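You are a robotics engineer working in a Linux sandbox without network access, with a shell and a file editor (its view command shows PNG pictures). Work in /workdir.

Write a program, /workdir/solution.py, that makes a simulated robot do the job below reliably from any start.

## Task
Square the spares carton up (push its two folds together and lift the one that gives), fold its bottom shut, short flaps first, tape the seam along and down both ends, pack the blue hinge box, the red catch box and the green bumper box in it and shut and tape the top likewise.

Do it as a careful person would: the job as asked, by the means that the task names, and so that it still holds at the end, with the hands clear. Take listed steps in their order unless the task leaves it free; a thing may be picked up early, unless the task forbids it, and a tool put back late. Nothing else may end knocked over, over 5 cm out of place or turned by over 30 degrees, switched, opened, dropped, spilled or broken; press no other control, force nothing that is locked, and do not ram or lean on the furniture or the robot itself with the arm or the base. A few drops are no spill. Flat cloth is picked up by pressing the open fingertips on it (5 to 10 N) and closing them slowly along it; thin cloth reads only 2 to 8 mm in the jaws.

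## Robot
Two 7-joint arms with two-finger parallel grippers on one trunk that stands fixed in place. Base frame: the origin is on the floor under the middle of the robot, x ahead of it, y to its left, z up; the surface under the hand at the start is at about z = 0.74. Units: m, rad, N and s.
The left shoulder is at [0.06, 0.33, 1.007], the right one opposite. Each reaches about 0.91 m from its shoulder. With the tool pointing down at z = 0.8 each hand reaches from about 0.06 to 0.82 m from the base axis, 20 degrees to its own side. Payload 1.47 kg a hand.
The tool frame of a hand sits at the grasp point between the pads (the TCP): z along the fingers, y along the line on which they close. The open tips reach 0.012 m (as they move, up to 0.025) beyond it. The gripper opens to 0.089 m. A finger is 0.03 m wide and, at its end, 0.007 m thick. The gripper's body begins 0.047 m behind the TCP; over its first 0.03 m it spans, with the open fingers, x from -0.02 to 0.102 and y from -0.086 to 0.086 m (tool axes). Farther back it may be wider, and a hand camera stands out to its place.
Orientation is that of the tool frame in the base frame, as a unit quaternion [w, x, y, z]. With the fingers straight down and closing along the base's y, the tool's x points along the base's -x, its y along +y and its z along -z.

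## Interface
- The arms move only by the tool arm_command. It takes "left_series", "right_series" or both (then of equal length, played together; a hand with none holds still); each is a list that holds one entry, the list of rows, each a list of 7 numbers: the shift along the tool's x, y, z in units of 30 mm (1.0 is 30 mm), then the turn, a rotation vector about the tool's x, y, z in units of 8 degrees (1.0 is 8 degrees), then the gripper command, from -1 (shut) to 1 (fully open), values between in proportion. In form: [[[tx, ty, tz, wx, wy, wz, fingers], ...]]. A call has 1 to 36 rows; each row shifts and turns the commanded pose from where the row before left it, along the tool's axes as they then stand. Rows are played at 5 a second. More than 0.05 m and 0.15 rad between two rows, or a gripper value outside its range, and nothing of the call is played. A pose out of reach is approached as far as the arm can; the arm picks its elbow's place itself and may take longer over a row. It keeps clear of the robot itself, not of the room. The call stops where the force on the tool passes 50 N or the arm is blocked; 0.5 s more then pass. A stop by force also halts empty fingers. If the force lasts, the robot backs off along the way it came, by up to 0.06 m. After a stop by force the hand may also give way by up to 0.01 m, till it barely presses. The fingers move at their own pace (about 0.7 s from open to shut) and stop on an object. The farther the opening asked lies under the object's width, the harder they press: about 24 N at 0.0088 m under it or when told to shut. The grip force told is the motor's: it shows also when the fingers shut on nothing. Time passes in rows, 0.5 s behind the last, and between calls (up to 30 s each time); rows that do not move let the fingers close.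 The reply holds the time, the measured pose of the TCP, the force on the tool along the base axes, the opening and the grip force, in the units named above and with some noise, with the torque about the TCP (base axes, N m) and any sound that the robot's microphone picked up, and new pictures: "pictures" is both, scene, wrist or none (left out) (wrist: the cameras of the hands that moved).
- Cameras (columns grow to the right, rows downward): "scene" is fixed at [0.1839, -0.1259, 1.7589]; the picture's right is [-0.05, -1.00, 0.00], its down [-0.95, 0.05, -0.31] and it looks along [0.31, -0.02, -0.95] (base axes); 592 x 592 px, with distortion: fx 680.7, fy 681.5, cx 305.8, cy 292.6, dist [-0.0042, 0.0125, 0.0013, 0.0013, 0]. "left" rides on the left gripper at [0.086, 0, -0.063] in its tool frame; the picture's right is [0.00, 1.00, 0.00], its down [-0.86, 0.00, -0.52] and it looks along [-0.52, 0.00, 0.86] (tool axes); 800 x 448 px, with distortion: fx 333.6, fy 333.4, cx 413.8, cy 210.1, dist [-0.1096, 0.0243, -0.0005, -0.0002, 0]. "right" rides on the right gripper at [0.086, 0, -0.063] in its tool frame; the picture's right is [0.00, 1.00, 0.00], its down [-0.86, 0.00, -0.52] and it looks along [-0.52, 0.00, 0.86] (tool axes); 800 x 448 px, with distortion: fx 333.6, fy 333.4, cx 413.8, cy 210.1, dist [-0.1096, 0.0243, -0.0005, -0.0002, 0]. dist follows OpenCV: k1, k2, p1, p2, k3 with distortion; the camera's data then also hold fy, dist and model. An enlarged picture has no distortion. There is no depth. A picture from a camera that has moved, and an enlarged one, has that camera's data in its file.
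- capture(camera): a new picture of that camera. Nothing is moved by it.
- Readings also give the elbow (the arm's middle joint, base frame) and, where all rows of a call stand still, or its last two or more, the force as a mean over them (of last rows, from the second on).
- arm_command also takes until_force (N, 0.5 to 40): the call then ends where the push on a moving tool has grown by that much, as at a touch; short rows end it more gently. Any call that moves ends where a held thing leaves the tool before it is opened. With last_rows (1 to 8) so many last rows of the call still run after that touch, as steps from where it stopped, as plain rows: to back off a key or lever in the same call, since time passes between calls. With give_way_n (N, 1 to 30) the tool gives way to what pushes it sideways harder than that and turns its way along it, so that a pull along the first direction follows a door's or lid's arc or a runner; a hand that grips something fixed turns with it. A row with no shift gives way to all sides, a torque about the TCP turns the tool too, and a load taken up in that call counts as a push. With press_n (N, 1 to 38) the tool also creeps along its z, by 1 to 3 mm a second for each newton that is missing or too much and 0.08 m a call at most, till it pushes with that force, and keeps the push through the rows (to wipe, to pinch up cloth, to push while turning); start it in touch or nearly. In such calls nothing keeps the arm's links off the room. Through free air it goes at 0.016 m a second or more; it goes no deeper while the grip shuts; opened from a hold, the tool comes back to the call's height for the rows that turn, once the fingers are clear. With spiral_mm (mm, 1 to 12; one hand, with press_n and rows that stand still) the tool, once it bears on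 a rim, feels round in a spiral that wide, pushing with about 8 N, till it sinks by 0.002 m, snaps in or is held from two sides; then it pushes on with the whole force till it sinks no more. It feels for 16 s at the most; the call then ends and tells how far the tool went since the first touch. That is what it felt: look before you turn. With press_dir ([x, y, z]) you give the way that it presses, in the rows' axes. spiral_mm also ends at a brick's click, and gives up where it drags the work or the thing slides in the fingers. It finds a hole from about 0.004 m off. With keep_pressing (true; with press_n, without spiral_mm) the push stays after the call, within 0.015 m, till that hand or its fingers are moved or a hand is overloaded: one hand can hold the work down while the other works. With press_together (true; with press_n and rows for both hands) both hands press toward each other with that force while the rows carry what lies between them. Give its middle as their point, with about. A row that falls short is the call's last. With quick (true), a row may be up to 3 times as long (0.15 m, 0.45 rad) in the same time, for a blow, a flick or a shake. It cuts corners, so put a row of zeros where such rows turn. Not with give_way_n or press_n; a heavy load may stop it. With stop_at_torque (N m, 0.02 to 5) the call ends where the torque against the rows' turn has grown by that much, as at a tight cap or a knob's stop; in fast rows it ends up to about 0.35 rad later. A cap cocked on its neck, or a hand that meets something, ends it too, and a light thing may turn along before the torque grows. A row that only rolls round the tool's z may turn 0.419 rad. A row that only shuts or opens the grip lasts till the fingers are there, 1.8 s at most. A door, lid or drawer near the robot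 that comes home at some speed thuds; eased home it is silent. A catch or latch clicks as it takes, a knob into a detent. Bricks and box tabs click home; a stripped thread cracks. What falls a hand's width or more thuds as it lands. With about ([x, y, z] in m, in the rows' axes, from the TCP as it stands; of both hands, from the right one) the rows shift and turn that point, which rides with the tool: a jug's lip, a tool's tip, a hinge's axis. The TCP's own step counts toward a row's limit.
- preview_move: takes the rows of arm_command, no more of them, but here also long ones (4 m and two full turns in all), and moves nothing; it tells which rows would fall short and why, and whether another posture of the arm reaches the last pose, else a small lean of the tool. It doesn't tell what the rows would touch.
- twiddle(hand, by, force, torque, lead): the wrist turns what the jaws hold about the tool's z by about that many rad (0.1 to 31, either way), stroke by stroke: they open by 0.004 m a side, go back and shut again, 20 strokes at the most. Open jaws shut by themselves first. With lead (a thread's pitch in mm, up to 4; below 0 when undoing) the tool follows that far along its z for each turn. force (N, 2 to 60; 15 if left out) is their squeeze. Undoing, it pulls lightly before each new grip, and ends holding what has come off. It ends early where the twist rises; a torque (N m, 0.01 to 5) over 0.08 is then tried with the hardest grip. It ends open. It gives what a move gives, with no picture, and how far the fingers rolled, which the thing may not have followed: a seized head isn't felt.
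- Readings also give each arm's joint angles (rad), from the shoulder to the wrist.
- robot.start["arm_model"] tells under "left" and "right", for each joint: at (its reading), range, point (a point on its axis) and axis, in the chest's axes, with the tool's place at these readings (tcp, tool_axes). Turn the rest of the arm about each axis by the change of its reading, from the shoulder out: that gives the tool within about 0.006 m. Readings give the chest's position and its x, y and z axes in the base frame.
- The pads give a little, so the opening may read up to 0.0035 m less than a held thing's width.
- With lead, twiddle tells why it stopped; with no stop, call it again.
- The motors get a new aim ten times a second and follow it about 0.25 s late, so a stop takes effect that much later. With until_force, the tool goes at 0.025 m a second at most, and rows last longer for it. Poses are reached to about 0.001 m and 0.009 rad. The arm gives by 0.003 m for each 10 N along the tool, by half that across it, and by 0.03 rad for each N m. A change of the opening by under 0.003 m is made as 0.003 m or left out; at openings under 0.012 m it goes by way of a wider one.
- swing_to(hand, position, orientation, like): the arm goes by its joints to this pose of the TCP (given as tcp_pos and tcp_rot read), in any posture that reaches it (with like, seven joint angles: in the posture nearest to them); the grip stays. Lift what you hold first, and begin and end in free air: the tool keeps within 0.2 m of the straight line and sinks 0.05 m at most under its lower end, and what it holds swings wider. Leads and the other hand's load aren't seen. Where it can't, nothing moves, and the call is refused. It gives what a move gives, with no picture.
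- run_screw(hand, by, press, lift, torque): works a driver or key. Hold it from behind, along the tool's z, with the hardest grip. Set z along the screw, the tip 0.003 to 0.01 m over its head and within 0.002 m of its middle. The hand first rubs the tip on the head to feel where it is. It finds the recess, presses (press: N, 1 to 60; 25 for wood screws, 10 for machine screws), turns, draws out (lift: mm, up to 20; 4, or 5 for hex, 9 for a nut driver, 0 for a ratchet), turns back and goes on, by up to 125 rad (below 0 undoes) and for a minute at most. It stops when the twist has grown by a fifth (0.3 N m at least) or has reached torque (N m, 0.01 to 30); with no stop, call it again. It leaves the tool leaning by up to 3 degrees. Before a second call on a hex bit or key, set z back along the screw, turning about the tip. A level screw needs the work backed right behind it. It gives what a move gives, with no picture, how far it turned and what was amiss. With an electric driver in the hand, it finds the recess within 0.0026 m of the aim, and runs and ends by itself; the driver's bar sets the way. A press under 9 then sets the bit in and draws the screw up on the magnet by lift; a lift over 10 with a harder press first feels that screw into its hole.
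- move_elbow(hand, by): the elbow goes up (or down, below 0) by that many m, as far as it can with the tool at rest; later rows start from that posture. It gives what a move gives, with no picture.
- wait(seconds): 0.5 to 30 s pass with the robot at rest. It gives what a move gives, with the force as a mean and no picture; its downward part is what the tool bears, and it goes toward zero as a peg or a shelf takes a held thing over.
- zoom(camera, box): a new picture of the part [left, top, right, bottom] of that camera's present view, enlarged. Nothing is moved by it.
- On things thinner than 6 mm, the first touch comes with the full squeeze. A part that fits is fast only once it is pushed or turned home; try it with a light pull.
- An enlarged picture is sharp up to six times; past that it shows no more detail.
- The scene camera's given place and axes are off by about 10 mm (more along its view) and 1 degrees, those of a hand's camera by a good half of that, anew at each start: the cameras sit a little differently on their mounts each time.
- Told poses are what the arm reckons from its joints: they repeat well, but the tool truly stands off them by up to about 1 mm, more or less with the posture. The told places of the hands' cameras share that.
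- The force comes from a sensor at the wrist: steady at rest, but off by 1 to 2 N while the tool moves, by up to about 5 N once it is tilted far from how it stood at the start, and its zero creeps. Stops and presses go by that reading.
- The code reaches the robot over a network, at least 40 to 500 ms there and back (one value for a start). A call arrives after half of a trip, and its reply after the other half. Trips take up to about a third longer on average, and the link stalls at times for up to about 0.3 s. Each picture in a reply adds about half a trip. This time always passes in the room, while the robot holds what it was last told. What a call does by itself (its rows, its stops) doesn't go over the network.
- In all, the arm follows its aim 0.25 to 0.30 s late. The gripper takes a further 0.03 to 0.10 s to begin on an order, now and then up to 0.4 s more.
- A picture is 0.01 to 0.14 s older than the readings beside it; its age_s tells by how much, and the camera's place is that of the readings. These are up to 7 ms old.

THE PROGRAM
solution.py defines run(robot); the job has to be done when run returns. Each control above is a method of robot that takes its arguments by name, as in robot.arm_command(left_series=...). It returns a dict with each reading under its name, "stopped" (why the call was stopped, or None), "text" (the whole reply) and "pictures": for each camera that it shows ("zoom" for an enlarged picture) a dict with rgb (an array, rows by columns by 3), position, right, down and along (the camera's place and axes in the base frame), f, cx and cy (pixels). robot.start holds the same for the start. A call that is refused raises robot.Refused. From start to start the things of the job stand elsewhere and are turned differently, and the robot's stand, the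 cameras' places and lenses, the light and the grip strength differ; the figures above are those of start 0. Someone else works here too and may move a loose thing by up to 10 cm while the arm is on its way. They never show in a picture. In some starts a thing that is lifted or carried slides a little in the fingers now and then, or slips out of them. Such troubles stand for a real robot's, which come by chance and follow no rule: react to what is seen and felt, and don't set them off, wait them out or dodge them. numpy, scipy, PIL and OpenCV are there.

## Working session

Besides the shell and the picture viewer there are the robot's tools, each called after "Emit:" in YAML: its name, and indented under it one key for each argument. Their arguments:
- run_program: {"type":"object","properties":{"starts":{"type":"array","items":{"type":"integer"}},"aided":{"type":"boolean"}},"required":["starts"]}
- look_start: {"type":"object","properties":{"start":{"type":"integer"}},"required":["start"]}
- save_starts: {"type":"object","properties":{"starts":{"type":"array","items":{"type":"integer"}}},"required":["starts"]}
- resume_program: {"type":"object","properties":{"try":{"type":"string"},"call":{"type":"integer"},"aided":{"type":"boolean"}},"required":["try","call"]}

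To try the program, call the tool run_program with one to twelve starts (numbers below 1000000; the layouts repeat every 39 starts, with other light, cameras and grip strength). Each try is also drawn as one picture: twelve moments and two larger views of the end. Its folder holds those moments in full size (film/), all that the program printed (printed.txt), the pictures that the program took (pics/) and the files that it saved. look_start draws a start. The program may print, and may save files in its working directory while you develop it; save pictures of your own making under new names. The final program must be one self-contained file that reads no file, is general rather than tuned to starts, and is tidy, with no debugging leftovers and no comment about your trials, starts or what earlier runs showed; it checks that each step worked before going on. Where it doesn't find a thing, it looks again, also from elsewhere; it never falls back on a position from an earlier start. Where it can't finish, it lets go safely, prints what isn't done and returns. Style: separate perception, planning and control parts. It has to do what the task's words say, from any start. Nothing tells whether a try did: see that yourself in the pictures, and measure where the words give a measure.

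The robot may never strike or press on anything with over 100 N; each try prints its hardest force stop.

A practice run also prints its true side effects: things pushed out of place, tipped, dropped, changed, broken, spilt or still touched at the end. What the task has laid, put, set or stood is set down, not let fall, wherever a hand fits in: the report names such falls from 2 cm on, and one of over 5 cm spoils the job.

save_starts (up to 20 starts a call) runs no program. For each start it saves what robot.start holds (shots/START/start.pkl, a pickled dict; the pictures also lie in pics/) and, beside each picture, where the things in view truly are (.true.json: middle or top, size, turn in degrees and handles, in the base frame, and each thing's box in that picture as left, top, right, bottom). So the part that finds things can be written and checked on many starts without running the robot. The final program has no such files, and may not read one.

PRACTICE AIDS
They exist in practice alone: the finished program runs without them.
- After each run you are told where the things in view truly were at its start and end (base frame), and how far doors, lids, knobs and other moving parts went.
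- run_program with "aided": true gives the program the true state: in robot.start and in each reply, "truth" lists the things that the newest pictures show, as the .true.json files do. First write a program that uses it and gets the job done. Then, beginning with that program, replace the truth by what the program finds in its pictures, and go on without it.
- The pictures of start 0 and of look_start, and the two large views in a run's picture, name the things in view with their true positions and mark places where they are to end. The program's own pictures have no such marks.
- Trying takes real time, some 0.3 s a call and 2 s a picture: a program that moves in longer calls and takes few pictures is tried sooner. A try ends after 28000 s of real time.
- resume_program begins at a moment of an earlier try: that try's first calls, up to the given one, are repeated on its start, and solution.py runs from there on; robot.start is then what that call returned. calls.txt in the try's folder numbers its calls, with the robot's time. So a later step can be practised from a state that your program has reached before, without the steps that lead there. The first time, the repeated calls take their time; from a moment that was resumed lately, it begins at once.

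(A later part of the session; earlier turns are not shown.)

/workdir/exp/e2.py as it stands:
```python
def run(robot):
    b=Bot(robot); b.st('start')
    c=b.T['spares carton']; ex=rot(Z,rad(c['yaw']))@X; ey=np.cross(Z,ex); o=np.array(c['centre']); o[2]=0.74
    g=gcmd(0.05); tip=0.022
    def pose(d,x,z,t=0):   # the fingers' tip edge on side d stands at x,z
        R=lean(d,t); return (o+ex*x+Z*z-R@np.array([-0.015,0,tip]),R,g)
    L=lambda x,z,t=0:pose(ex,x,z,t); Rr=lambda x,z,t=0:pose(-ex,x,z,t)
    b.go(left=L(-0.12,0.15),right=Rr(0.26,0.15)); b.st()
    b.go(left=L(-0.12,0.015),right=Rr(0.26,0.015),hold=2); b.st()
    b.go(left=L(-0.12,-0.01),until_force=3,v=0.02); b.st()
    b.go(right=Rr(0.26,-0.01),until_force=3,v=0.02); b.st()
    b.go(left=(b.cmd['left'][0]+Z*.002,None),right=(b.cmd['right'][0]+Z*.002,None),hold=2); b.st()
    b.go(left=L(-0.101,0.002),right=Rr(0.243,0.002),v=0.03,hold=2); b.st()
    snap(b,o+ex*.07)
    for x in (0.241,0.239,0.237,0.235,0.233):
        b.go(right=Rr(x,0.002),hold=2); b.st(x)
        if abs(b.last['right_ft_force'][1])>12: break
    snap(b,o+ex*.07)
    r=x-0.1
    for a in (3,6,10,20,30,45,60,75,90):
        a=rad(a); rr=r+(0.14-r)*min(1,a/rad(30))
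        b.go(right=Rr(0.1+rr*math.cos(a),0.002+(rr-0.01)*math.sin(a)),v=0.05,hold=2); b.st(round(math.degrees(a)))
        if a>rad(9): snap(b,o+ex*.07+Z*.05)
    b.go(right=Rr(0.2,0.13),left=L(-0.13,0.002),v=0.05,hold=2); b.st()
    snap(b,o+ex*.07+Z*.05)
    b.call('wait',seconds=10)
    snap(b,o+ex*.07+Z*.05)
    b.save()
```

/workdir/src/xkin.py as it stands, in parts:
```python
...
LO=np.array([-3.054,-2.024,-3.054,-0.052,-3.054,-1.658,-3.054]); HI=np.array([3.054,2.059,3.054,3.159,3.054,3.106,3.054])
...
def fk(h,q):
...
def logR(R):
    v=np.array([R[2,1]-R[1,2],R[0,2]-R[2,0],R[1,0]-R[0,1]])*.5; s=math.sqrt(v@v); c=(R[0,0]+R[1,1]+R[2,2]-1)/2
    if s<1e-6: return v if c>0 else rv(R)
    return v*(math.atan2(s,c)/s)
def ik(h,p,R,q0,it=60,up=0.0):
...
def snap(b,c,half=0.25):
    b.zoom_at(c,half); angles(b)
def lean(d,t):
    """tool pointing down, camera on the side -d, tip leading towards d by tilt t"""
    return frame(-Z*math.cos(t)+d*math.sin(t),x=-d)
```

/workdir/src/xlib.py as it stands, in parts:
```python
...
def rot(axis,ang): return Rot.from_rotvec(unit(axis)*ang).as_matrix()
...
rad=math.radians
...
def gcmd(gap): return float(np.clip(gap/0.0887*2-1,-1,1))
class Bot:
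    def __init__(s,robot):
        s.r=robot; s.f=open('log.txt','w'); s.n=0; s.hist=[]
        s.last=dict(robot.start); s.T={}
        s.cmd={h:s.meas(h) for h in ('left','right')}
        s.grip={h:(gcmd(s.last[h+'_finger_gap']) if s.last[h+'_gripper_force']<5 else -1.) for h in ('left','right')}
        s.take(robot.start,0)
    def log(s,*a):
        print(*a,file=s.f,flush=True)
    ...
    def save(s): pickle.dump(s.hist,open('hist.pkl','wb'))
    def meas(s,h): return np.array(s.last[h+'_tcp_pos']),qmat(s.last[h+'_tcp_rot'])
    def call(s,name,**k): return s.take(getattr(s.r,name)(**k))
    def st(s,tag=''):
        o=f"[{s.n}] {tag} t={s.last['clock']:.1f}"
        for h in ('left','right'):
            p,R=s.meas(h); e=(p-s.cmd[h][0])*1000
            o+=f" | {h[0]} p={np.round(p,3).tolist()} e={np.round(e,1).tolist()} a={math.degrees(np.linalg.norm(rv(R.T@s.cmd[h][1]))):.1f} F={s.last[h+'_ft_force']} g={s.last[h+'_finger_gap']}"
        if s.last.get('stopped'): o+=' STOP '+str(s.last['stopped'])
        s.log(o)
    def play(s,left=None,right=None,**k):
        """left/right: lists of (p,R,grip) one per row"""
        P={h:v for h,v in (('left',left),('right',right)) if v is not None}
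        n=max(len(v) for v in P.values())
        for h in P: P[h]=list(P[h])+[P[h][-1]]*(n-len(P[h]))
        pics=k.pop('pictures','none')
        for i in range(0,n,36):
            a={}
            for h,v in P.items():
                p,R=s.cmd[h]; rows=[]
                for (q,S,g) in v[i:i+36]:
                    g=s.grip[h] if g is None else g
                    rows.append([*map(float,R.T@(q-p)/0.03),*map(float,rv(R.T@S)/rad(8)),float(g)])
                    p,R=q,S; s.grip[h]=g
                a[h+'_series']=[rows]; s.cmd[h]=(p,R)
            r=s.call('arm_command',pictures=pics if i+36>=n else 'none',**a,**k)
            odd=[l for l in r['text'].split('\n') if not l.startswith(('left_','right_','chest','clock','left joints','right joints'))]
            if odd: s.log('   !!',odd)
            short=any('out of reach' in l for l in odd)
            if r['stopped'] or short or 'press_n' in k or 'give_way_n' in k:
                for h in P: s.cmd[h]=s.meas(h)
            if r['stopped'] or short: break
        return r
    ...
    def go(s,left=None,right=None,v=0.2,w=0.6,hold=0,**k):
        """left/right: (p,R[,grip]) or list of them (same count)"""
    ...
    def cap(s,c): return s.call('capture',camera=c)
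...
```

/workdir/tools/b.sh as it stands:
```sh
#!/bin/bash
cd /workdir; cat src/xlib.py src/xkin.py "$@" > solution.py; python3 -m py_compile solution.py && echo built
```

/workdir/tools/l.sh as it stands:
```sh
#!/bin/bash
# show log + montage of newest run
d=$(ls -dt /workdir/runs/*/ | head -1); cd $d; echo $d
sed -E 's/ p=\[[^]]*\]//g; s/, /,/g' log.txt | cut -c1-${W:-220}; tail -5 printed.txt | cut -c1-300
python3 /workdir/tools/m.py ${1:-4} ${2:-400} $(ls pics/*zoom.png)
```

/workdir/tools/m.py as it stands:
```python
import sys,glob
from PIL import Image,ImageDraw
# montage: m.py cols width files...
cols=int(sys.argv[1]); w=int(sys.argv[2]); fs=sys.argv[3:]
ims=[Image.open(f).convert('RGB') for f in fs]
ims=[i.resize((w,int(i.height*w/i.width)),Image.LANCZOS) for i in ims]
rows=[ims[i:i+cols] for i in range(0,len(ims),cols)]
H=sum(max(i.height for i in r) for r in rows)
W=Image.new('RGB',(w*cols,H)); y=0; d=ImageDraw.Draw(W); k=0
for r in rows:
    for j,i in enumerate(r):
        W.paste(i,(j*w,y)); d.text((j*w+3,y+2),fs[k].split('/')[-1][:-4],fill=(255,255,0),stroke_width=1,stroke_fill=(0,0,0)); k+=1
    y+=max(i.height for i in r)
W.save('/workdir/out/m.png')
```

```bash
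/workdir/tools/l.sh
```

```text
/workdir/runs/006_start1/
[0] start t=0.0 | l e=[0.0,0.0,0.0] a=0.0 F=[0.0,0.0,0.0] g=0.0888 | r e=[0.0,0.0,0.0] a=0.0 F=[0.0,0.0,0.0] g=0.0888
   !! ['right hand out of reach,approached as far as the arm can: row 8 (row 8: joint 7 at its end (1 is at the shoulder); short by 0.009 m and 0.052 rad)']
[1]  t=2.6 | l e=[0.0,0.0,0.0] a=0.0 F=[0.6,-0.4,0.6] g=0.05 | r e=[0.0,0.0,0.0] a=0.0 F=[0.3,0.2,-0.2] g=0.05
   !! ['right hand out of reach,approached as far as the arm can: row 1 (row 1: joint 7 at its end (1 is at the shoulder); short by 0.03 m and 0.105 rad)']
[2]  t=3.6 | l e=[0.0,0.0,0.0] a=0.0 F=[-0.2,0.2,0.1] g=0.05 | r e=[0.0,0.0,0.0] a=0.0 F=[-0.1,0.1,0.1] g=0.05
   !! ['left hand out of reach,approached as far as the arm can: row 5 (row 5: joint 7 at its end (1 is at the shoulder); short by 0.004 m and 0.017 rad)']
[4]  t=13.2 | l e=[0.0,0.0,0.0] a=0.0 F=[-0.1,0.2,0.1] g=0.05 | r e=[0.0,0.1,-0.1] a=0.0 F=[-0.1,0.0,0.0] g=0.05
   !! ['right hand out of reach,approached as far as the arm can: row 1 (row 1: joint 7 at its end (1 is at the shoulder); short by 0.003 m and 0.017 rad)']
[5]  t=14.2 | l e=[0.0,0.1,0.1] a=0.1 F=[0.2,0.1,0.0] g=0.05 | r e=[0.0,0.0,0.0] a=0.0 F=[-0.3,0.1,-0.4] g=0.05
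[6]  t=15.5 | l e=[-0.3,0.0,0.1] a=0.0 F=[0.1,-0.1,0.1] g=0.05 | r e=[0.4,0.1,0.5] a=0.2 F=[-0.1,0.3,0.1] g=0.05
   !! ['right hand out of reach,approached as far as the arm can: row 1 (row 1: joint 7 at its end (1 is at the shoulder); short by 0.004 m and 0.017 rad)']
[7]  t=17.1 | l e=[0.0,0.0,0.0] a=0.0 F=[0.1,-0.1,-0.1] g=0.05 | r e=[0.0,0.0,0.0] a=0.0 F=[0.0,0.0,-0.3] g=0.05
        C[0.59,-0.112,0.742] y-78.0 t0 lew=2 lebf=0 letf=0 frbf=0 frtf=0 babf=0 baw=178 batf=0
   !! ['right hand out of reach,approached as far as the arm can: row 1 (row 1: joint 7 at its end (1 is at the shoulder); short by 0.031 m and 0.105 rad)']
[9] 0.241 t=18.2 | l e=[-0.1,-0.1,0.3] a=0.3 F=[0.2,-0.2,0.1] g=0.05 | r e=[0.0,0.0,0.0] a=0.0 F=[-0.1,0.1,-0.1] g=0.05
   !! ['right hand out of reach,approached as far as the arm can: row 1 (row 1: joint 7 at its end (1 is at the shoulder); short by 0.031 m and 0.105 rad)']
[10] 0.239 t=19.0 | l e=[-0.1,-0.1,0.3] a=0.2 F=[0.1,-0.1,0.1] g=0.05 | r e=[0.0,0.0,0.0] a=0.0 F=[0.0,0.1,-0.2] g=0.05
   !! ['right hand out of reach,approached as far as the arm can: row 1 (row 1: joint 7 at its end (1 is at the shoulder); short by 0.031 m and 0.105 rad)']
[11] 0.237 t=19.9 | l e=[-0.1,-0.1,0.3] a=0.2 F=[0.1,-0.1,0.0] g=0.05 | r e=[0.0,0.0,0.0] a=0.0 F=[-0.4,-0.1,-0.1] g=0.05
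   !! ['right hand out of reach,approached as far as the arm can: row 1 (row 1: joint 7 at its end (1 is at the shoulder); short by 0.03 m and 0.105 rad)']
[12] 0.235 t=20.8 | l e=[-0.1,-0.1,0.3] a=0.2 F=[0.1,0.0,0.1] g=0.05 | r e=[0.0,0.0,0.0] a=0.0 F=[0.0,0.2,0.1] g=0.05
   !! ['right hand out of reach,approached as far as the arm can: row 1 (row 1: joint 7 at its end (1 is at the shoulder); short by 0.03 m and 0.105 rad)']
[13] 0.233 t=21.6 | l e=[-0.1,-0.1,0.3] a=0.2 F=[0.0,-0.1,0.3] g=0.05 | r e=[0.0,0.0,0.0] a=0.0 F=[0.1,-0.1,0.1] g=0.05
        C[0.59,-0.112,0.742] y-78.0 t0 lew=2 lebf=0 letf=0 frbf=0 frtf=0 babf=0 baw=178 batf=0
   !! ['right hand out of reach,approached as far as the arm can: row 1 (row 1: joint 7 at its end (1 is at the shoulder); short by 0.01 m and 0.035 rad)']
[15] 3 t=22.6 | l e=[-0.1,-0.1,0.3] a=0.2 F=[-0.1,-0.2,0.1] g=0.05 | r e=[0.0,0.0,0.0] a=0.0 F=[-0.1,-0.2,-0.1] g=0.05
   !! ['right hand out of reach,approached as far as the arm can: row 1 (row 1: joint 7 at its end (1 is at the shoulder); short by 0.01 m and 0.035 rad)']
[16] 6 t=23.5 | l e=[-0.1,-0.1,0.3] a=0.2 F=[0.1,0.0,0.2] g=0.05 | r e=[0.0,0.0,0.0] a=0.0 F=[0.2,0.1,-0.1] g=0.05
   !! ['right hand out of reach,approached as far as the arm can: row 1 (row 1: joint 7 at its end (1 is at the shoulder); short by 0.01 m and 0.035 rad)']
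[17] 10 t=24.4 | l e=[-0.1,-0.1,0.3] a=0.2 F=[0.1,0.0,0.0] g=0.05 | r e=[0.0,0.0,0.0] a=0.0 F=[-0.1,0.0,-0.1] g=0.05
        C[0.59,-0.112,0.742] y-78.0 t0 lew=2 lebf=0 letf=0 frbf=0 frtf=0 babf=0 baw=178 batf=0
   !! ['right hand out of reach,approached as far as the arm can: row 1 (row 1: joint 7 at its end (1 is at the shoulder); short by 0.01 m and 0.035 rad)']
[19] 20 t=25.4 | l e=[-0.1,-0.1,0.3] a=0.2 F=[0.1,0.2,0.1] g=0.05 | r e=[0.0,0.0,0.0] a=0.0 F=[-0.1,0.1,0.0] g=0.05
        C[0.59,-0.112,0.742] y-78.0 t0 lew=2 lebf=0 letf=0 frbf=0 frtf=0 babf=0 baw=178 batf=0
   !! ['right hand out of reach,approached as far as the arm can: row 1 (row 1: joint 7 at its end (1 is at the shoulder); short by 0.01 m and 0.052 rad)']
[21] 30 t=26.5 | l e=[-0.1,-0.1,0.4] a=0.2 F=[0.1,0.1,0.1] g=0.05 | r e=[0.0,0.0,0.0] a=0.0 F=[-0.1,0.2,-0.1] g=0.05
        C[0.59,-0.112,0.742] y-78.0 t0 lew=2 lebf=0 letf=0 frbf=0 frtf=0 babf=0 baw=178 batf=0
   !! ['right hand out of reach,approached as far as the arm can: row 1 (row 1: joint 7 at its end (1 is at the shoulder); short by 0.01 m and 0.052 rad)']
[23] 45 t=27.5 | l e=[-0.1,-0.1,0.3] a=0.2 F=[0.0,0.0,0.3] g=0.05 | r e=[0.0,0.0,0.0] a=0.0 F=[0.2,0.3,0.0] g=0.05
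        C[0.59,-0.112,0.742] y-78.0 t0 lew=2 lebf=0 letf=0 frbf=0 frtf=0 babf=0 baw=178 batf=0
   !! ['right hand out of reach,approached as far as the arm can: row 1 (row 1: joint 7 at its end (1 is at the shoulder); short by 0.01 m and 0.07 rad)']
[25] 60 t=28.5 | l e=[-0.1,-0.1,0.3] a=0.2 F=[0.1,0.0,-0.1] g=0.05 | r e=[0.0,0.0,0.0] a=0.0 F=[-0.1,0.2,-0.3] g=0.05
        C[0.59,-0.112,0.742] y-78.0 t0 lew=2 lebf=0 letf=0 frbf=0 frtf=0 babf=0 baw=178 batf=0
   !! ['right hand out of reach,approached as far as the arm can: row 1 (row 1: joint 7 at its end (1 is at the shoulder); short by 0.01 m and 0.07 rad)']
[27] 75 t=29.6 | l e=[-0.1,-0.1,0.3] a=0.2 F=[0.3,-0.1,0.2] g=0.05 | r e=[0.0,0.0,0.0] a=0.0 F=[0.2,0.2,0.1] g=0.05
        C[0.59,-0.112,0.742] y-78.0 t0 lew=2 lebf=0 letf=0 frbf=0 frtf=0 babf=0 baw=178 batf=0
   !! ['right hand out of reach,approached as far as the arm can: row 1 (row 1: joint 7 at its end (1 is at the shoulder); short by 0.01 m and 0.07 rad)']
[29] 90 t=30.6 | l e=[-0.1,-0.1,0.3] a=0.2 F=[0.1,0.0,0.2] g=0.05 | r e=[0.0,0.0,0.0] a=0.0 F=[-0.1,0.1,0.0] g=0.05
        C[0.59,-0.112,0.742] y-78.0 t0 lew=2 lebf=0 letf=0 frbf=0 frtf=0 babf=0 baw=178 batf=0
   !! ['left hand out of reach,approached as far as the arm can: row 1 (row 1: joint 7 at its end (1 is at the shoulder); short by 0.004 m and 0.017 rad)','right hand out of reach,approached as far as the arm can: row 1 
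[31]  t=32.4 | l e=[0.0,0.0,0.0] a=0.0 F=[0.1,0.2,0.0] g=0.05 | r e=[0.0,0.0,0.0] a=0.0 F=[0.3,0.3,0.2] g=0.05
        C[0.59,-0.112,0.742] y-78.0 t0 lew=2 lebf=0 letf=0 frbf=0 frtf=0 babf=0 baw=178 batf=0
        C[0.59,-0.112,0.742] y-78.0 t0 lew=2 lebf=0 letf=0 frbf=0 frtf=0 babf=0 baw=178 batf=0
```

View /workdir/out/m.png

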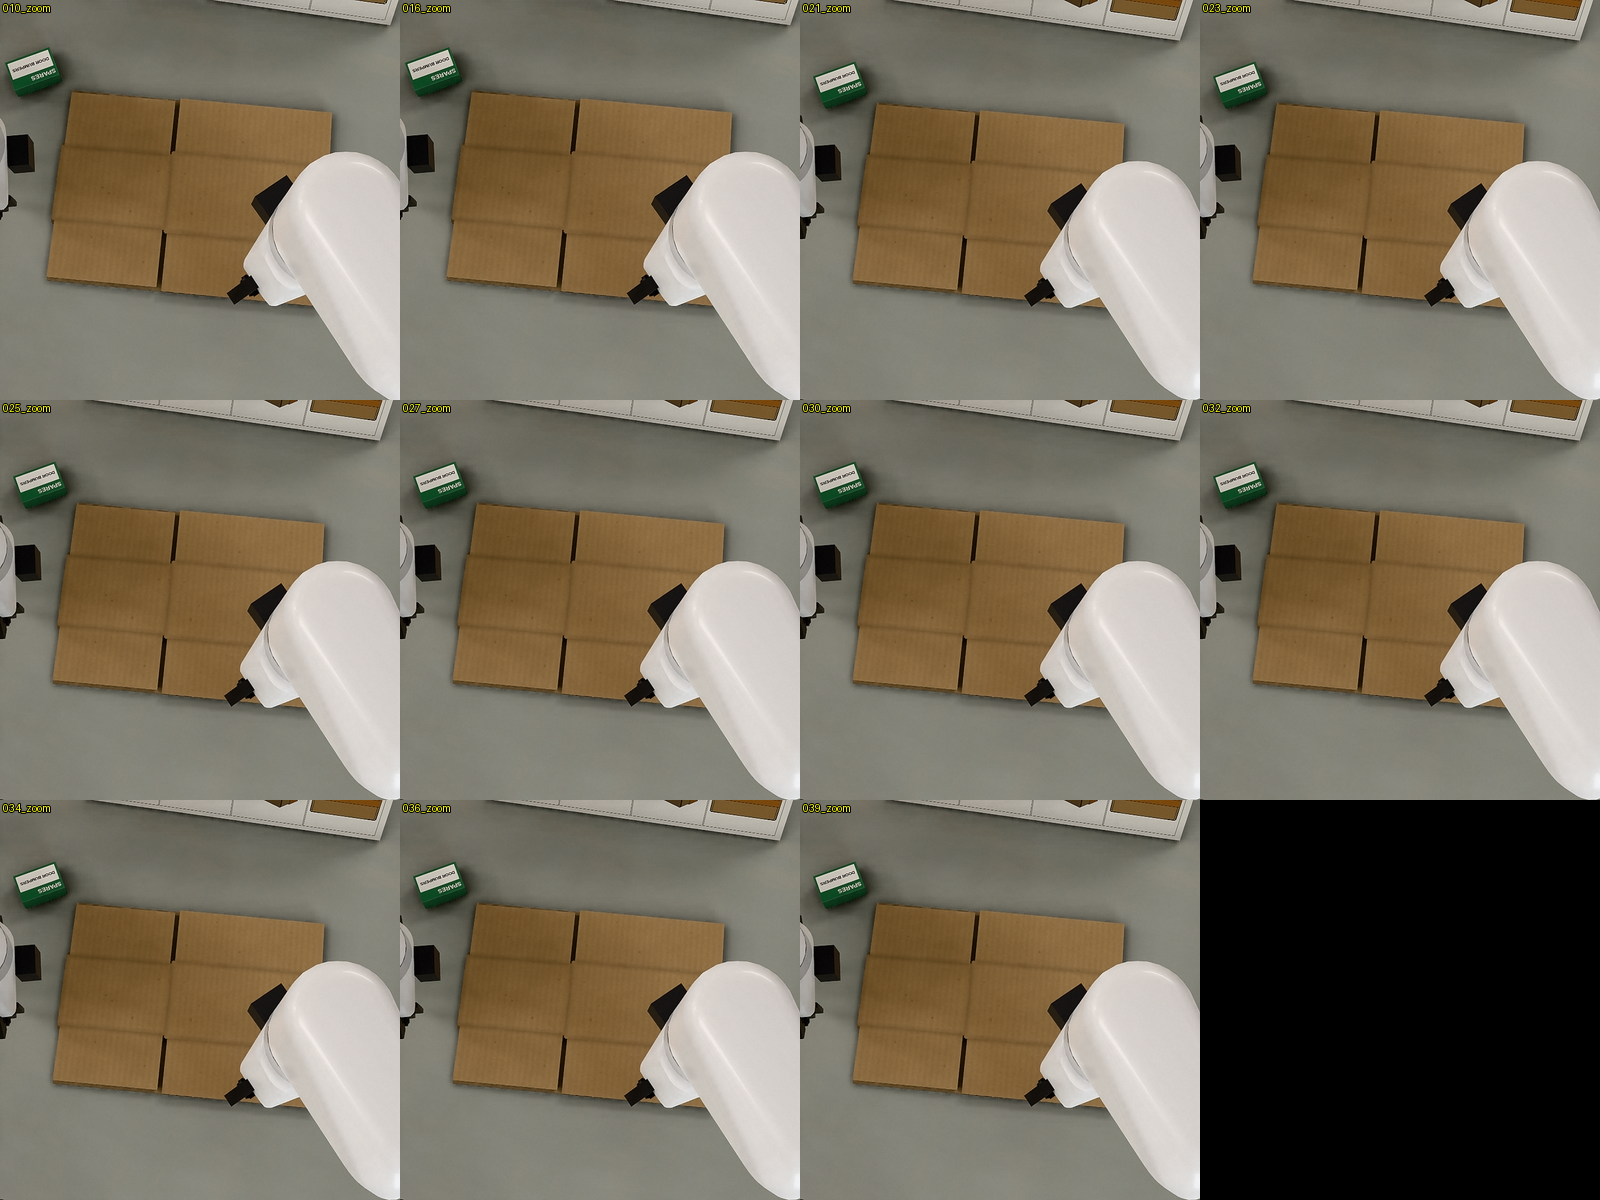

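```bash
cd /workdir; python3 - <<'E'
s=open('/workdir/src/xlib.py').read()
s=s.replace("if odd: s.log('   !!',odd)","if odd: s.log('   !!',' '.join(odd).replace('approached as far as the arm can','')[:260])")
s=s.replace("            if r['stopped'] or short or 'press_n'","            if short and s.strict: s.st('short'); s.save(); raise SystemExit\n            if r['stopped'] or short or 'press_n'")
s=s.replace("s.r=robot;","s.r=robot; s.strict=True;")
a=s.index("    def st(s"); b=s.index("    def play(")
s=s[:a]+'''    def st(s,tag='',hands=('left','right'),pos=False):
        o=f"[{s.n}] {tag}"
        for h in hands:
            p,R=s.meas(h); e=(p-s.cmd[h][0])*1000
            F=np.array(s.last[h+'_ft_force'])
            if getattr(s,'B',None) is not None: F=s.B.T@F; e=s.B.T@e
            o+=f" |{h[0]}"+(f" p{np.round(p,4).tolist()}" if pos else '')+(" e%.0f,%.0f,%.0f"%tuple(e) if abs(e).max()>1.5 else '')+" F %.1f,%.1f,%.1f"%tuple(F)
            if s.last[h+'_gripper_force']>3: o+=" g%.1f"%(s.last[h+'_finger_gap']*1000)
        s.log(o)
'''+s[b:]
open('/workdir/src/xlib.py','w').write(s)
E
cat >> src/xkin.py <<'E'
def travel(b,lift=0.0,**T):
    k={a:T.pop(a) for a in list(T) if a not in ('left','right')}
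    P={}
    for h,t in T.items():
        q0=np.array(b.last[h+'_joint angles']); p1=np.asarray(t[0],float); R1=t[1]; g=t[2] if len(t)>2 else None
        best=None
        for d5 in (0,1.5,-1.5):
          for q7 in (-2,0,2):
            s=q0.copy(); s[6]=q7; s[4]=np.clip(s[4]+d5,-3,3)
            q,n=ik(h,p1,R1,s,50,up=1.0)
            c=n*1e3+np.abs(q-q0)@[1,1,1,1,.7,.5,.2]-5*min(0.3,np.minimum(q-LO,HI-q).min())
            if best is None or c<best[0]: best=(c,q,n)
        if best[2]>1e-3: b.log('no ik',h,best[2])
        P[h]=(q0,best[1],b.cmd[h][0],p1,R1,g)
    n=2
    while True:
        out={}; ok=True
        for h,(q0,q1,p0,p1,R1,g) in P.items():
            rows=[]; pp,RR=b.cmd[h]
            for i in range(1,n+1):
                s=i/n; R=fk(h,q0+(q1-q0)*s)[1] if i<n else R1
                p=p0+(p1-p0)*s+Z*lift*math.sin(math.pi*s)
                if np.linalg.norm(p-pp)>0.045 or np.linalg.norm(logR(RR.T@R))>0.14: ok=False
                rows.append((p,R,g)); pp,RR=p,R
            out[h]=rows
        if ok: break
        n=int(n*1.15)+1
    return b.play(**out,**k)
def main(robot):
    b=Bot(robot)
    try: go(b)
    except SystemExit:
        try: b.cap('scene')
        except Exception: pass
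    b.save()
run=main
E
sed -i 's/^def run(robot):/def go(b):/; s/b=Bot(robot); //; s/b.go(left=L(-0.12,0.15)/b.B=np.c_[ex,ey,Z]; travel(b,left=L(-0.12,0.15)/' exp/e2.py; tools/b.sh exp/e2.py
```

```text
built
```

Emit:
run_program:
  starts: [1]
  aided: true

```text
start 1: the program ran to its end; ended at 54 s after 34 calls; force stops 2, the hardest at 55 N; side effects: none; picture: runs/007_start1/film.png
truly, at the start (base frame, m): spares carton middle [0.59, -0.112, 0.742], turned -78.0 degrees; blue hinge box middle [0.642, 0.242, 0.758], turned -125.0 degrees; spares carton inside top [0.546, -0.121, 0.813], turned -78.0 degrees; red catch box middle [0.759, 0.272, 0.759], turned 149.0 degrees; green bumper box middle [0.694, 0.061, 0.754], turned 129.0 degrees; spares carton back bottom flap middle [0.534, -0.267, 0.751], turned to 0.0 degrees (shut 90.0, open 0.0); spares carton front bottom flap middle [0.505, -0.13, 0.742], turned to 0.0 degrees (shut 90.0, open 0.0); spares carton left bottom flap middle [0.503, -0.099, 0.748], turned to 0.0 degrees (shut 90.0, open 0.0); spares carton back wall middle [0.618, -0.249, 0.751], turned to 178.0 degrees (shut 90.0, open 0.0); spares carton left wall middle [0.584, -0.083, 0.748], turned to 2.0 degrees (shut 90.0, open 0.0); spares carton left top flap middle [0.664, -0.066, 0.748], turned to 0.0 degrees (shut 90.0, open 0.0); spares carton back top flap middle [0.703, -0.231, 0.751], turned to 0.0 degrees (shut 90.0, open 0.0); spares carton front top flap middle [0.674, -0.094, 0.742], turned to 0.0 degrees (shut 90.0, open 0.0)
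truly, at the end (base frame, m): spares carton middle [0.588, -0.065, 0.742], turned -79.0 degrees; blue hinge box middle [0.642, 0.242, 0.758], turned -125.0 degrees; spares carton inside top [0.544, -0.073, 0.814], turned -79.0 degrees; red catch box middle [0.759, 0.272, 0.759], turned 149.0 degrees; green bumper box middle [0.701, 0.073, 0.754], turned 133.0 degrees; spares carton left wall middle [0.582, -0.036, 0.748], turned to 2.0 degrees (shut 90.0, open 0.0); spares carton left top flap middle [0.663, -0.02, 0.748], turned to 0.1 degrees (shut 90.0, open 0.0); spares carton left bottom flap middle [0.501, -0.051, 0.748], turned to 0.1 degrees (shut 90.0, open 0.0); spares carton front top flap middle [0.673, -0.049, 0.742], turned to -0.0 degrees (shut 90.0, open 0.0); spares carton front bottom flap middle [0.503, -0.081, 0.742], turned to -0.0 degrees (shut 90.0, open 0.0); spares carton right wall middle [0.619, -0.233, 0.744], turned to 2.0 degrees (shut 90.0, open 0.0); spares carton back wall middle [0.613, -0.203, 0.751], turned to 178.0 degrees (shut 90.0, open 0.0); spares carton right bottom flap middle [0.538, -0.247, 0.744], turned to -0.1 degrees (shut 90.0, open 0.0); spares carton right top flap middle [0.7, -0.217, 0.744], turned to -0.1 degrees (shut 90.0, open 0.0); spares carton back bottom flap middle [0.529, -0.219, 0.75], turned to 0.3 degrees (shut 90.0, open 0.0); spares carton back top flap middle [0.698, -0.187, 0.75], turned to 0.3 degrees (shut 90.0, open 0.0)
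truly, parts that move: spares carton back bottom flap turns from 90 (shut) to 0 (open) degrees: 0 at the start, 0 to 0.3 on the way, 0.3 at the end; spares carton front bottom flap turns from 90 (shut) to 0 (open) degrees: 0 at the start, 0 to 0 on the way, -0 at the end; spares carton left bottom flap turns from 90 (shut) to 0 (open) degrees: 0 at the start, 0 to 0.1 on the way, 0.1 at the end; spares carton back wall turns from 90 (shut) to 0 (open) degrees: 178 at the start, 178 to 178 on the way, 178 at the end; spares carton left wall turns from 90 (shut) to 0 (open) degrees: 2 at the start, 2 to 2 on the way, 2 at the end; spares carton left top flap turns from 90 (shut) to 0 (open) degrees: 0 at the start, 0 to 0.1 on the way, 0.1 at the end; spares carton back top flap turns from 90 (shut) to 0 (open) degrees: 0 at the start, 0 to 0.3 on the way, 0.3 at the end; spares carton front top flap turns from 90 (shut) to 0 (open) degrees: 0 at the start, 0 to 0 on the way, -0 at the end
```

```bash
/workdir/tools/l.sh 6 270
```

```text
/workdir/runs/007_start1/
[0] start |l F 0.0,0.0,0.0 |r F 0.0,0.0,0.0
[2]  |l F 0.1,-0.0,0.1 |r F 0.3,-1.0,-0.1
[3]  |l F -0.2,0.2,0.1 |r F -0.0,-0.1,-0.1
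   !! stopped in row 6 (left hand): the force on the tool changed by as much as was asked; the commanded pose now lies on the row's line,as far along as the tool got
[4]  |l F 0.1,0.3,0.2 |r F -0.0,-0.1,-0.3
   !! stopped in row 6 (right hand): the force on the tool changed by as much as was asked; the commanded pose now lies on the row's line,as far along as the tool got
[5]  |l F 0.1,0.3,-0.1 |r F 0.1,-0.3,0.5
[6]  |l F 0.0,0.0,0.0 |r F 0.1,0.2,0.3
[7]  |l F -0.2,0.1,0.0 |r F 0.3,-0.2,-0.3
        C[0.59,-0.112,0.742] y-78.0 t0 lew=2 baw=178 lebf=0 letf=0 batf=0 frbf=0 babf=0 frtf=0
[9] 0.241 |l F -0.1,0.0,0.0 |r F -0.1,-0.1,0.0
[10] 0.239 |l F -0.4,0.1,0.1 |r F 0.6,-0.4,0.4
[11] 0.237 |l F -2.6,0.3,0.3 |r F 2.7,0.1,-0.3
[12] 0.235 |l e-2,0,0 F -3.8,0.1,1.0 |r e2,-1,1 F 4.1,-0.0,-0.8
[13] 0.233 |l e-2,-0,0 F -4.7,-0.0,1.4 |r e4,-1,0 F 5.6,0.1,0.4
        C[0.589,-0.109,0.742] y-78.0 t0 lew=2 baw=178 letf=0 lebf=0 batf=0 babf=0 frtf=0 frbf=0
[15] 3 |l e-2,0,0 F -4.9,-0.4,1.5 |r e3,-1,0 F 5.0,0.3,-0.4
[16] 6 |l e-2,0,0 F -5.1,-0.1,1.2 |r e2,-1,-0 F 5.0,0.2,-0.6
[17] 10 |l e-2,0,0 F -5.1,-0.1,1.1 |r e2,-1,0 F 4.3,0.2,-0.6
        C[0.589,-0.108,0.748] y-78.0 t4 lew=2 baw=178 letf=0 lebf=0 frtf=0 frbf=0 batf=0 babf=0
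[19] 20 |l e-3,0,-0 F -5.7,-0.3,1.6 |r e4,-1,1 F 6.0,0.3,0.1
        C[0.589,-0.107,0.755] y-78.0 t7 lew=2 letf=0 lebf=0 baw=178 frtf=0 frbf=0 batf=0 babf=0
[21] 30 |l e-4,1,-0 F -8.3,-0.9,2.1 |r e6,-1,2 F 9.2,0.4,1.1
        C[0.588,-0.105,0.761] y-78.0 t11 lew=2 letf=0 lebf=0 baw=178 ribf=-0 frtf=0 frbf=0 batf=0 babf=0
[23] 45 |l e-10,2,-1 F -16.5,-1.9,4.2 |r e14,-2,6 F 19.1,0.8,5.2
        C[0.587,-0.097,0.77] y-79.0 t17 lew=2 letf=0 lebf=0 baw=178 ritf=-0 ribf=-0 frtf=0 frbf=0 batf=0 babf=0
[25] 60 |l e-17,4,-1 F -25.7,-2.6,7.4 |r e27,-3,13 F 33.6,0.6,12.7
        C[0.587,-0.088,0.778] y-79.0 t22 lew=2 letf=0 lebf=0 baw=178 ribf=-0 ritf=-0 frtf=-0 frbf=0 babf=0 batf=0
   !! stops so far: 1,the hardest at 54 N stopped in row 5 (right hand): the force on the tool passed its limit at 54 N (the readings are from after the stop); the commanded pose is now the measured one
[27] 75 |l e-22,6,-0 F -2.6,-0.5,2.5 |r F 0.8,0.0,0.0
        C[0.586,-0.081,0.783] y-79.0 t25 lew=2 letf=0 lebf=0 baw=178 ribf=-0 frtf=-0 frbf=0 babf=0 batf=0
   !! stops so far: 2,the hardest at 55 N stopped in row 9 (right hand): the force on the tool passed its limit at 55 N (the readings are from after the stop); the commanded pose is now the measured one
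[29] 90 |l e-42,11,0 F -2.4,-0.1,2.6 |r F 1.3,-0.1,0.8
        C[0.588,-0.058,0.788] y-79.0 t28 lew=2 letf=0 lebf=0 ribf=-0 baw=178 ritf=-0 frtf=-0 frbf=0 babf=0 batf=0
   !! stops so far: 2,the hardest at 55 N
[31]  |l e-41,12,1 F 0.1,-0.0,-0.1 |r F -0.3,0.2,0.1
        C[0.588,-0.065,0.742] y-79.0 t0 lew=2 letf=0 lebf=0 frtf=-0 frbf=-0 baw=178 babf=0 batf=0
        C[0.588,-0.065,0.742] y-79.0 t0 lew=2 letf=0 lebf=0 frtf=-0 frbf=-0 baw=178 babf=0 batf=0
```

View /workdir/out/m.png

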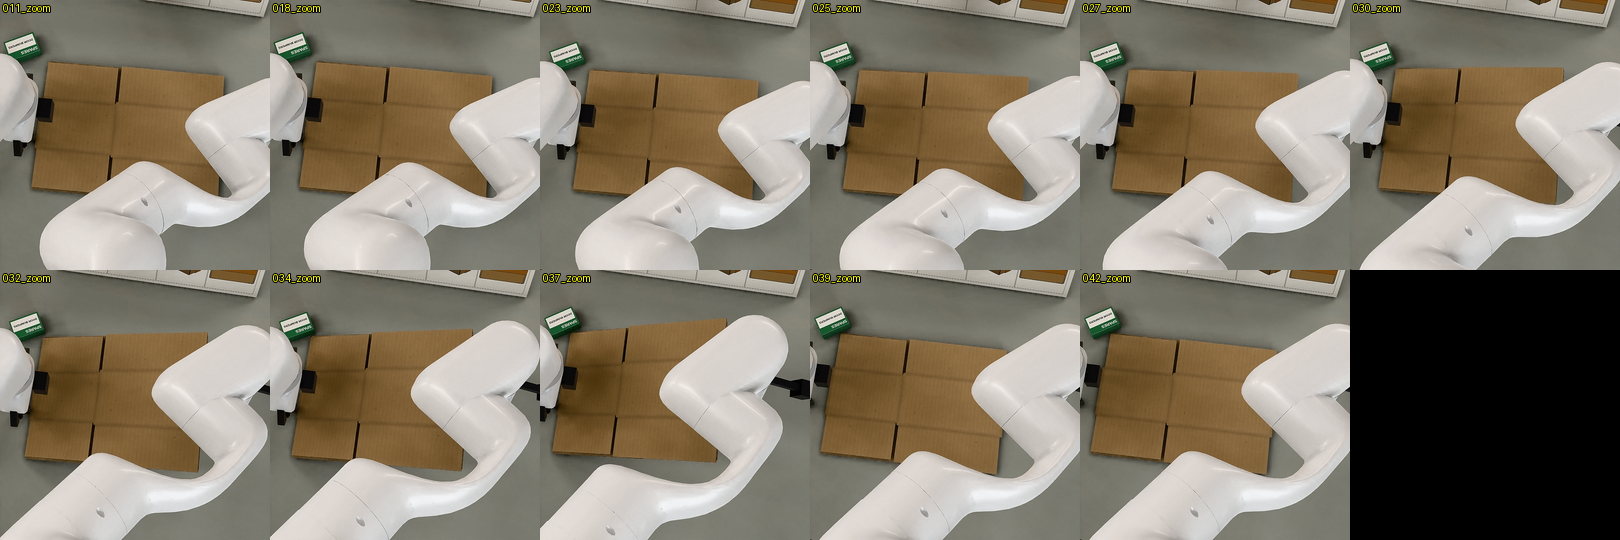

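```bash
cd /workdir; cat > exp/e2.py <<'E'
def go(b):
    c=b.T['spares carton']; ex=rot(Z,rad(c['yaw']))@X; ey=np.cross(Z,ex); o=np.array(c['centre']); o[2]=0.74
    g=gcmd(0.05); tip=0.0225
    def pose(d,x,z,t=0):   # the fingers' tip edge on side d stands at x,z
        R=lean(d,t); return (o+ex*x+Z*z-R@np.array([-0.015,0,tip]),R,g)
    L=lambda x,z,t=0:pose(ex,x,z,t); Rr=lambda x,z,t=0:pose(-ex,x,z,t)
    b.B=np.c_[ex,ey,Z]; travel(b,left=L(-0.12,0.15),right=Rr(0.26,0.15))
    b.go(left=L(-0.12,0.01),right=Rr(0.26,0.01),hold=2)
    for z in (0.002,0.001,0,-0.001,-0.002):
        b.go(left=L(-0.12,z),right=Rr(0.26,z),hold=2); b.st(z,pos=True)
    for tl,zl,tr,zr in ((0,.002,0,.002),(20,.004,20,.009),(20,.002,20,.011),(20,.006,20,.006)):
        tl,tr=rad(tl),rad(tr); b.log('--',tl,zl,tr,zr)
        b.go(left=L(-0.115,zl+.003,tl),right=Rr(0.255,zr+.003,tr),hold=1)
        b.go(left=L(-0.102,zl,tl),right=Rr(0.242,zr,tr),v=.05,hold=1)
        for d in (0.003,0.006,0.009,0.013):
            b.go(left=L(-0.1+d,zl,tl),right=Rr(0.24-d,zr,tr),v=.02,hold=3); b.st(d)
        snap(b,o+ex*.07)
        if b.T['spares carton left wall']['now']>5: break
        b.go(left=L(-0.115,zl,tl),right=Rr(0.255,zr,tr),v=.05)
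E
tools/b.sh exp/e2.py
```

```text
built
```

Emit:
run_program:
  starts: [1]
  aided: true

```text
start 1: the program ran to its end; ended at 57 s after 40 calls; force stops 0; side effects: none; picture: runs/008_start1/film.png
truly, at the start (base frame, m): spares carton middle [0.59, -0.112, 0.742], turned -78.0 degrees; blue hinge box middle [0.642, 0.242, 0.758], turned -125.0 degrees; spares carton inside top [0.546, -0.121, 0.813], turned -78.0 degrees; red catch box middle [0.759, 0.272, 0.759], turned 149.0 degrees; green bumper box middle [0.694, 0.061, 0.754], turned 129.0 degrees; spares carton back bottom flap middle [0.534, -0.267, 0.751], turned to 0.0 degrees (shut 90.0, open 0.0); spares carton front bottom flap middle [0.505, -0.13, 0.742], turned to 0.0 degrees (shut 90.0, open 0.0); spares carton left bottom flap middle [0.503, -0.099, 0.748], turned to 0.0 degrees (shut 90.0, open 0.0); spares carton back wall middle [0.618, -0.249, 0.751], turned to 178.0 degrees (shut 90.0, open 0.0); spares carton left wall middle [0.584, -0.083, 0.748], turned to 2.0 degrees (shut 90.0, open 0.0); spares carton left top flap middle [0.664, -0.066, 0.748], turned to 0.0 degrees (shut 90.0, open 0.0); spares carton back top flap middle [0.703, -0.231, 0.751], turned to 0.0 degrees (shut 90.0, open 0.0); spares carton front top flap middle [0.674, -0.094, 0.742], turned to 0.0 degrees (shut 90.0, open 0.0)
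truly, at the end (base frame, m): spares carton middle [0.588, -0.108, 0.742], turned -78.0 degrees; blue hinge box middle [0.642, 0.242, 0.758], turned -125.0 degrees; spares carton inside top [0.544, -0.117, 0.813], turned -78.0 degrees; red catch box middle [0.759, 0.272, 0.759], turned 149.0 degrees; green bumper box middle [0.694, 0.061, 0.754], turned 129.0 degrees; spares carton left wall middle [0.582, -0.079, 0.748], turned to 2.0 degrees (shut 90.0, open 0.0); spares carton right wall middle [0.623, -0.275, 0.744], turned to 2.0 degrees (shut 90.0, open 0.0); spares carton left bottom flap middle [0.501, -0.095, 0.748], turned to 0.0 degrees (shut 90.0, open 0.0); spares carton left top flap middle [0.662, -0.062, 0.748], turned to 0.0 degrees (shut 90.0, open 0.0); spares carton right top flap middle [0.703, -0.257, 0.744], turned to -0.0 degrees (shut 90.0, open 0.0); spares carton back wall middle [0.617, -0.245, 0.751], turned to 178.0 degrees (shut 90.0, open 0.0); spares carton right bottom flap middle [0.542, -0.291, 0.744], turned to -0.0 degrees (shut 90.0, open 0.0); spares carton front bottom flap middle [0.503, -0.126, 0.742], turned to 0.0 degrees (shut 90.0, open 0.0); spares carton front top flap middle [0.672, -0.09, 0.742], turned to 0.0 degrees (shut 90.0, open 0.0); spares carton back top flap middle [0.701, -0.227, 0.751], turned to 0.0 degrees (shut 90.0, open 0.0); spares carton back bottom flap middle [0.532, -0.263, 0.751], turned to 0.0 degrees (shut 90.0, open 0.0)
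truly, parts that move: spares carton back bottom flap turns from 90 (shut) to 0 (open) degrees: 0 at the start, 0 to 0 on the way, 0 at the end; spares carton front bottom flap turns from 90 (shut) to 0 (open) degrees: 0 at the start, 0 to 0 on the way, 0 at the end; spares carton left bottom flap turns from 90 (shut) to 0 (open) degrees: 0 at the start, 0 to 0 on the way, 0 at the end; spares carton back wall turns from 90 (shut) to 0 (open) degrees: 178 at the start, 178 to 178 on the way, 178 at the end; spares carton left wall turns from 90 (shut) to 0 (open) degrees: 2 at the start, 2 to 2 on the way, 2 at the end; spares carton left top flap turns from 90 (shut) to 0 (open) degrees: 0 at the start, 0 to 0 on the way, 0 at the end; spares carton back top flap turns from 90 (shut) to 0 (open) degrees: 0 at the start, 0 to 0 on the way, 0 at the end; spares carton front top flap turns from 90 (shut) to 0 (open) degrees: 0 at the start, 0 to 0 on the way, 0 at the end
```

```bash
/workdir/tools/l.sh 4 300; cat $(ls -dt /workdir/runs/*/ | head -1)/log.txt | head -5
```

```text
/workdir/runs/008_start1/
[4] 0.002 |l p[0.5622,0.0207,0.7633] F 0.4,0.3,0.6 |r p[0.6469,-0.3802,0.7644] F -0.0,-0.1,0.1
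[5] 0.001 |l p[0.5623,0.0206,0.7632] F 0.3,0.3,2.4 |r p[0.6469,-0.3805,0.7634] F 0.2,-0.1,-0.1
[6] 0 |l p[0.5624,0.0207,0.7631] F -0.6,-0.2,4.3 |r p[0.6469,-0.3805,0.7633] F -0.2,-0.4,1.7
[7] -0.001 |l p[0.5623,0.0207,0.7631] e-1,0,2 F -0.9,0.4,5.5 |r p[0.6471,-0.3804,0.7632] e-1,0,2 F -0.4,-0.4,4.1
[8] -0.002 |l p[0.5626,0.0207,0.7631] e-0,1,3 F -1.9,-1.2,7.8 |r p[0.6473,-0.3804,0.7631] e-1,0,3 F -0.5,-1.4,5.4
-- 0.0 0.002 0.0 0.002
[11] 0.003 |l e-3,0,-1 F -5.1,-0.9,2.3 |r e3,-0,1 F 4.3,0.3,0.3
[12] 0.006 |l e-6,1,-1 F -9.6,-2.7,4.7 |r e6,-1,0 F 8.1,0.4,-0.5
[13] 0.009 |l e-8,1,-1 F -13.1,-3.0,5.6 |r e9,-2,1 F 11.4,1.1,-0.1
[14] 0.013 |l e-12,2,-2 F -19.1,-4.1,7.8 |r e13,-2,3 F 16.6,1.3,-0.2
        C[0.59,-0.112,0.742] y-79.0 t0 lew=2 baw=178 letf=0 lebf=0 batf=0 frtf=0 babf=0 frbf=0
   !! stopped in row 3 (left hand): the held thing left the tool; the commanded pose is now the measured one
-- 0.3490658503988659 0.004 0.3490658503988659 0.009
[19] 0.003 |l e-3,3,6 F -6.5,0.1,10.2 |r e2,-1,2 F 2.5,-0.0,3.2
[20] 0.006 |l e-3,3,6 F -6.1,-0.4,10.2 |r e2,-0,2 F 2.3,-0.7,3.6
[21] 0.009 |l e-4,3,6 F -8.6,-0.5,10.5 |r e4,-1,2 F 5.1,-0.5,3.0
[22] 0.013 |l e-7,4,5 F -13.7,-1.6,12.7 g52.8 |r e8,-2,2 F 9.9,0.1,1.4
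        C[0.588,-0.107,0.742] y-78.0 t0 lew=2 letf=0 lebf=0 baw=178 frtf=0 frbf=0 batf=0 babf=0
   !! stopped in row 3 (left hand): the held thing left the tool; the commanded pose is now the measured one
-- 0.3490658503988659 0.002 0.3490658503988659 0.011
[27] 0.003 |l e-5,6,8 F -9.0,-2.1,15.1 g52.4 |r F -0.2,-0.6,-0.3
[28] 0.006 |l e-5,6,8 F -8.1,-0.9,13.4 g52.4 |r F 0.1,-0.7,-0.1
[29] 0.009 |l e-6,6,8 F -9.2,-0.6,13.3 g52.4 |r e3,-0,0 F 3.1,-0.4,-0.5
[30] 0.013 |l e-8,7,7 F -13.5,-2.1,15.3 g53.6 |r e7,-1,1 F 6.8,-0.6,-0.6
        C[0.587,-0.106,0.742] y-78.0 t0 lew=2 letf=0 lebf=0 baw=178 frtf=0 frbf=0 batf=0 babf=0
   !! stopped in row 3 (left hand): the held thing left the tool; the commanded pose is now the measured one
-- 0.3490658503988659 0.006 0.3490658503988659 0.006
[35] 0.003 |l e-2,1,4 F -6.3,0.1,10.0 |r e4,1,5 F 4.5,-0.5,7.0
[36] 0.006 |l e-2,1,4 F -6.0,-0.0,9.8 |r e4,1,5 F 4.4,-0.7,7.0
[37] 0.009 |l e-3,1,4 F -7.4,-0.3,10.0 |r e5,0,5 F 5.7,-0.1,6.2
[38] 0.013 |l e-6,2,4 F -13.3,-1.5,12.0 g52.4 |r e9,0,5 F 10.1,0.8,5.1
        C[0.588,-0.108,0.742] y-78.0 t0 lew=2 letf=0 lebf=0 baw=178 frtf=0 frbf=0 batf=0 babf=0
   !! stopped in row 3 (left hand): the held thing left the tool; the commanded pose is now the measured one
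[4] 0.002 |l p[0.5622, 0.0207, 0.7633] F 0.4,0.3,0.6 |r p[0.6469, -0.3802, 0.7644] F -0.0,-0.1,0.1
[5] 0.001 |l p[0.5623, 0.0206, 0.7632] F 0.3,0.3,2.4 |r p[0.6469, -0.3805, 0.7634] F 0.2,-0.1,-0.1
[6] 0 |l p[0.5624, 0.0207, 0.7631] F -0.6,-0.2,4.3 |r p[0.6469, -0.3805, 0.7633] F -0.2,-0.4,1.7
[7] -0.001 |l p[0.5623, 0.0207, 0.7631] e-1,0,2 F -0.9,0.4,5.5 |r p[0.6471, -0.3804, 0.7632] e-1,0,2 F -0.4,-0.4,4.1
[8] -0.002 |l p[0.5626, 0.0207, 0.7631] e-0,1,3 F -1.9,-1.2,7.8 |r p[0.6473, -0.3804, 0.7631] e-1,0,3 F -0.5,-1.4,5.4
```

```bash
cd /workdir; python3 - <<'E'
s=open('/workdir/src/xlib.py').read()
s=s.replace("            if r['stopped'] or short: break","            if r['stopped'] and 'left the tool' in r['stopped'] and s.again:\n                import re; j=int(re.search(r'row (\\d+)',r['stopped']).group(1)); return s.play(**{h:v[i+j-1:] for h,v in P.items()},pictures=pics,**k)\n            if r['stopped'] or short: break")
s=s.replace("s.strict=True;","s.strict=True; s.again=True;")
s=s.replace("'')[:260])","'').replace('the force on the tool changed by as much as was asked','touch').split('; the commanded')[0][:200])")
open('/workdir/src/xlib.py','w').write(s)
E
cat > exp/e2.py <<'E'
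def go(b):
    c=b.T['spares carton']; ex=rot(Z,rad(c['yaw']))@X; ey=np.cross(Z,ex); o=np.array(c['centre']); o[2]=0.74
    g=gcmd(0.05); tip=0.0232
    def pose(d,x,z,t=0):   # the fingers' tip edge on side d stands at x,z
        R=lean(d,t); return (o+ex*x+Z*z-R@np.array([-0.015,0,tip]),R,g)
    def tipz(h):
        p,R=b.meas(h); return round((p+R@np.array([-0.015,0,tip]))[2]*1000-740,1),round(math.degrees(math.acos(-R[2,2])),1)
    L=lambda x,z,t=0:pose(ex,x,z,t); Rr=lambda x,z,t=0:pose(-ex,x,z,t)
    b.B=np.c_[ex,ey,Z]; travel(b,left=L(-0.12,0.15),right=Rr(0.26,0.15))
    b.go(left=L(-0.12,0.01),right=Rr(0.26,0.01),hold=2)
    for tl,zl,tr,zr in ((4,.004,8,.0075),(4,.004,8,.006),(4,.005,8,.009)):
        tl,tr=rad(tl),rad(tr); b.log('--',zl,zr)
        b.go(left=L(-0.115,zl+.003,tl),right=Rr(0.255,zr+.003,tr),hold=1)
        b.go(left=L(-0.102,zl,tl),right=Rr(0.242,zr,tr),v=.05,hold=1)
        for d in (0.002,0.006,0.010,0.014,0.018,0.022):
            b.go(left=L(-0.1+d,zl,tl),right=Rr(0.24-d,zr,tr),v=.02,hold=3); b.st((d,tipz('left'),tipz('right')))
            if d>0.005 and b.last['right_ft_force'][1]>-4: break
        snap(b,o+ex*.07)
        if b.T['spares carton left wall']['now']>5: break
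        b.go(left=L(-0.115,zl,tl),right=Rr(0.255,zr,tr),v=.05)
E
tools/b.sh exp/e2.py
```

```text
built
```

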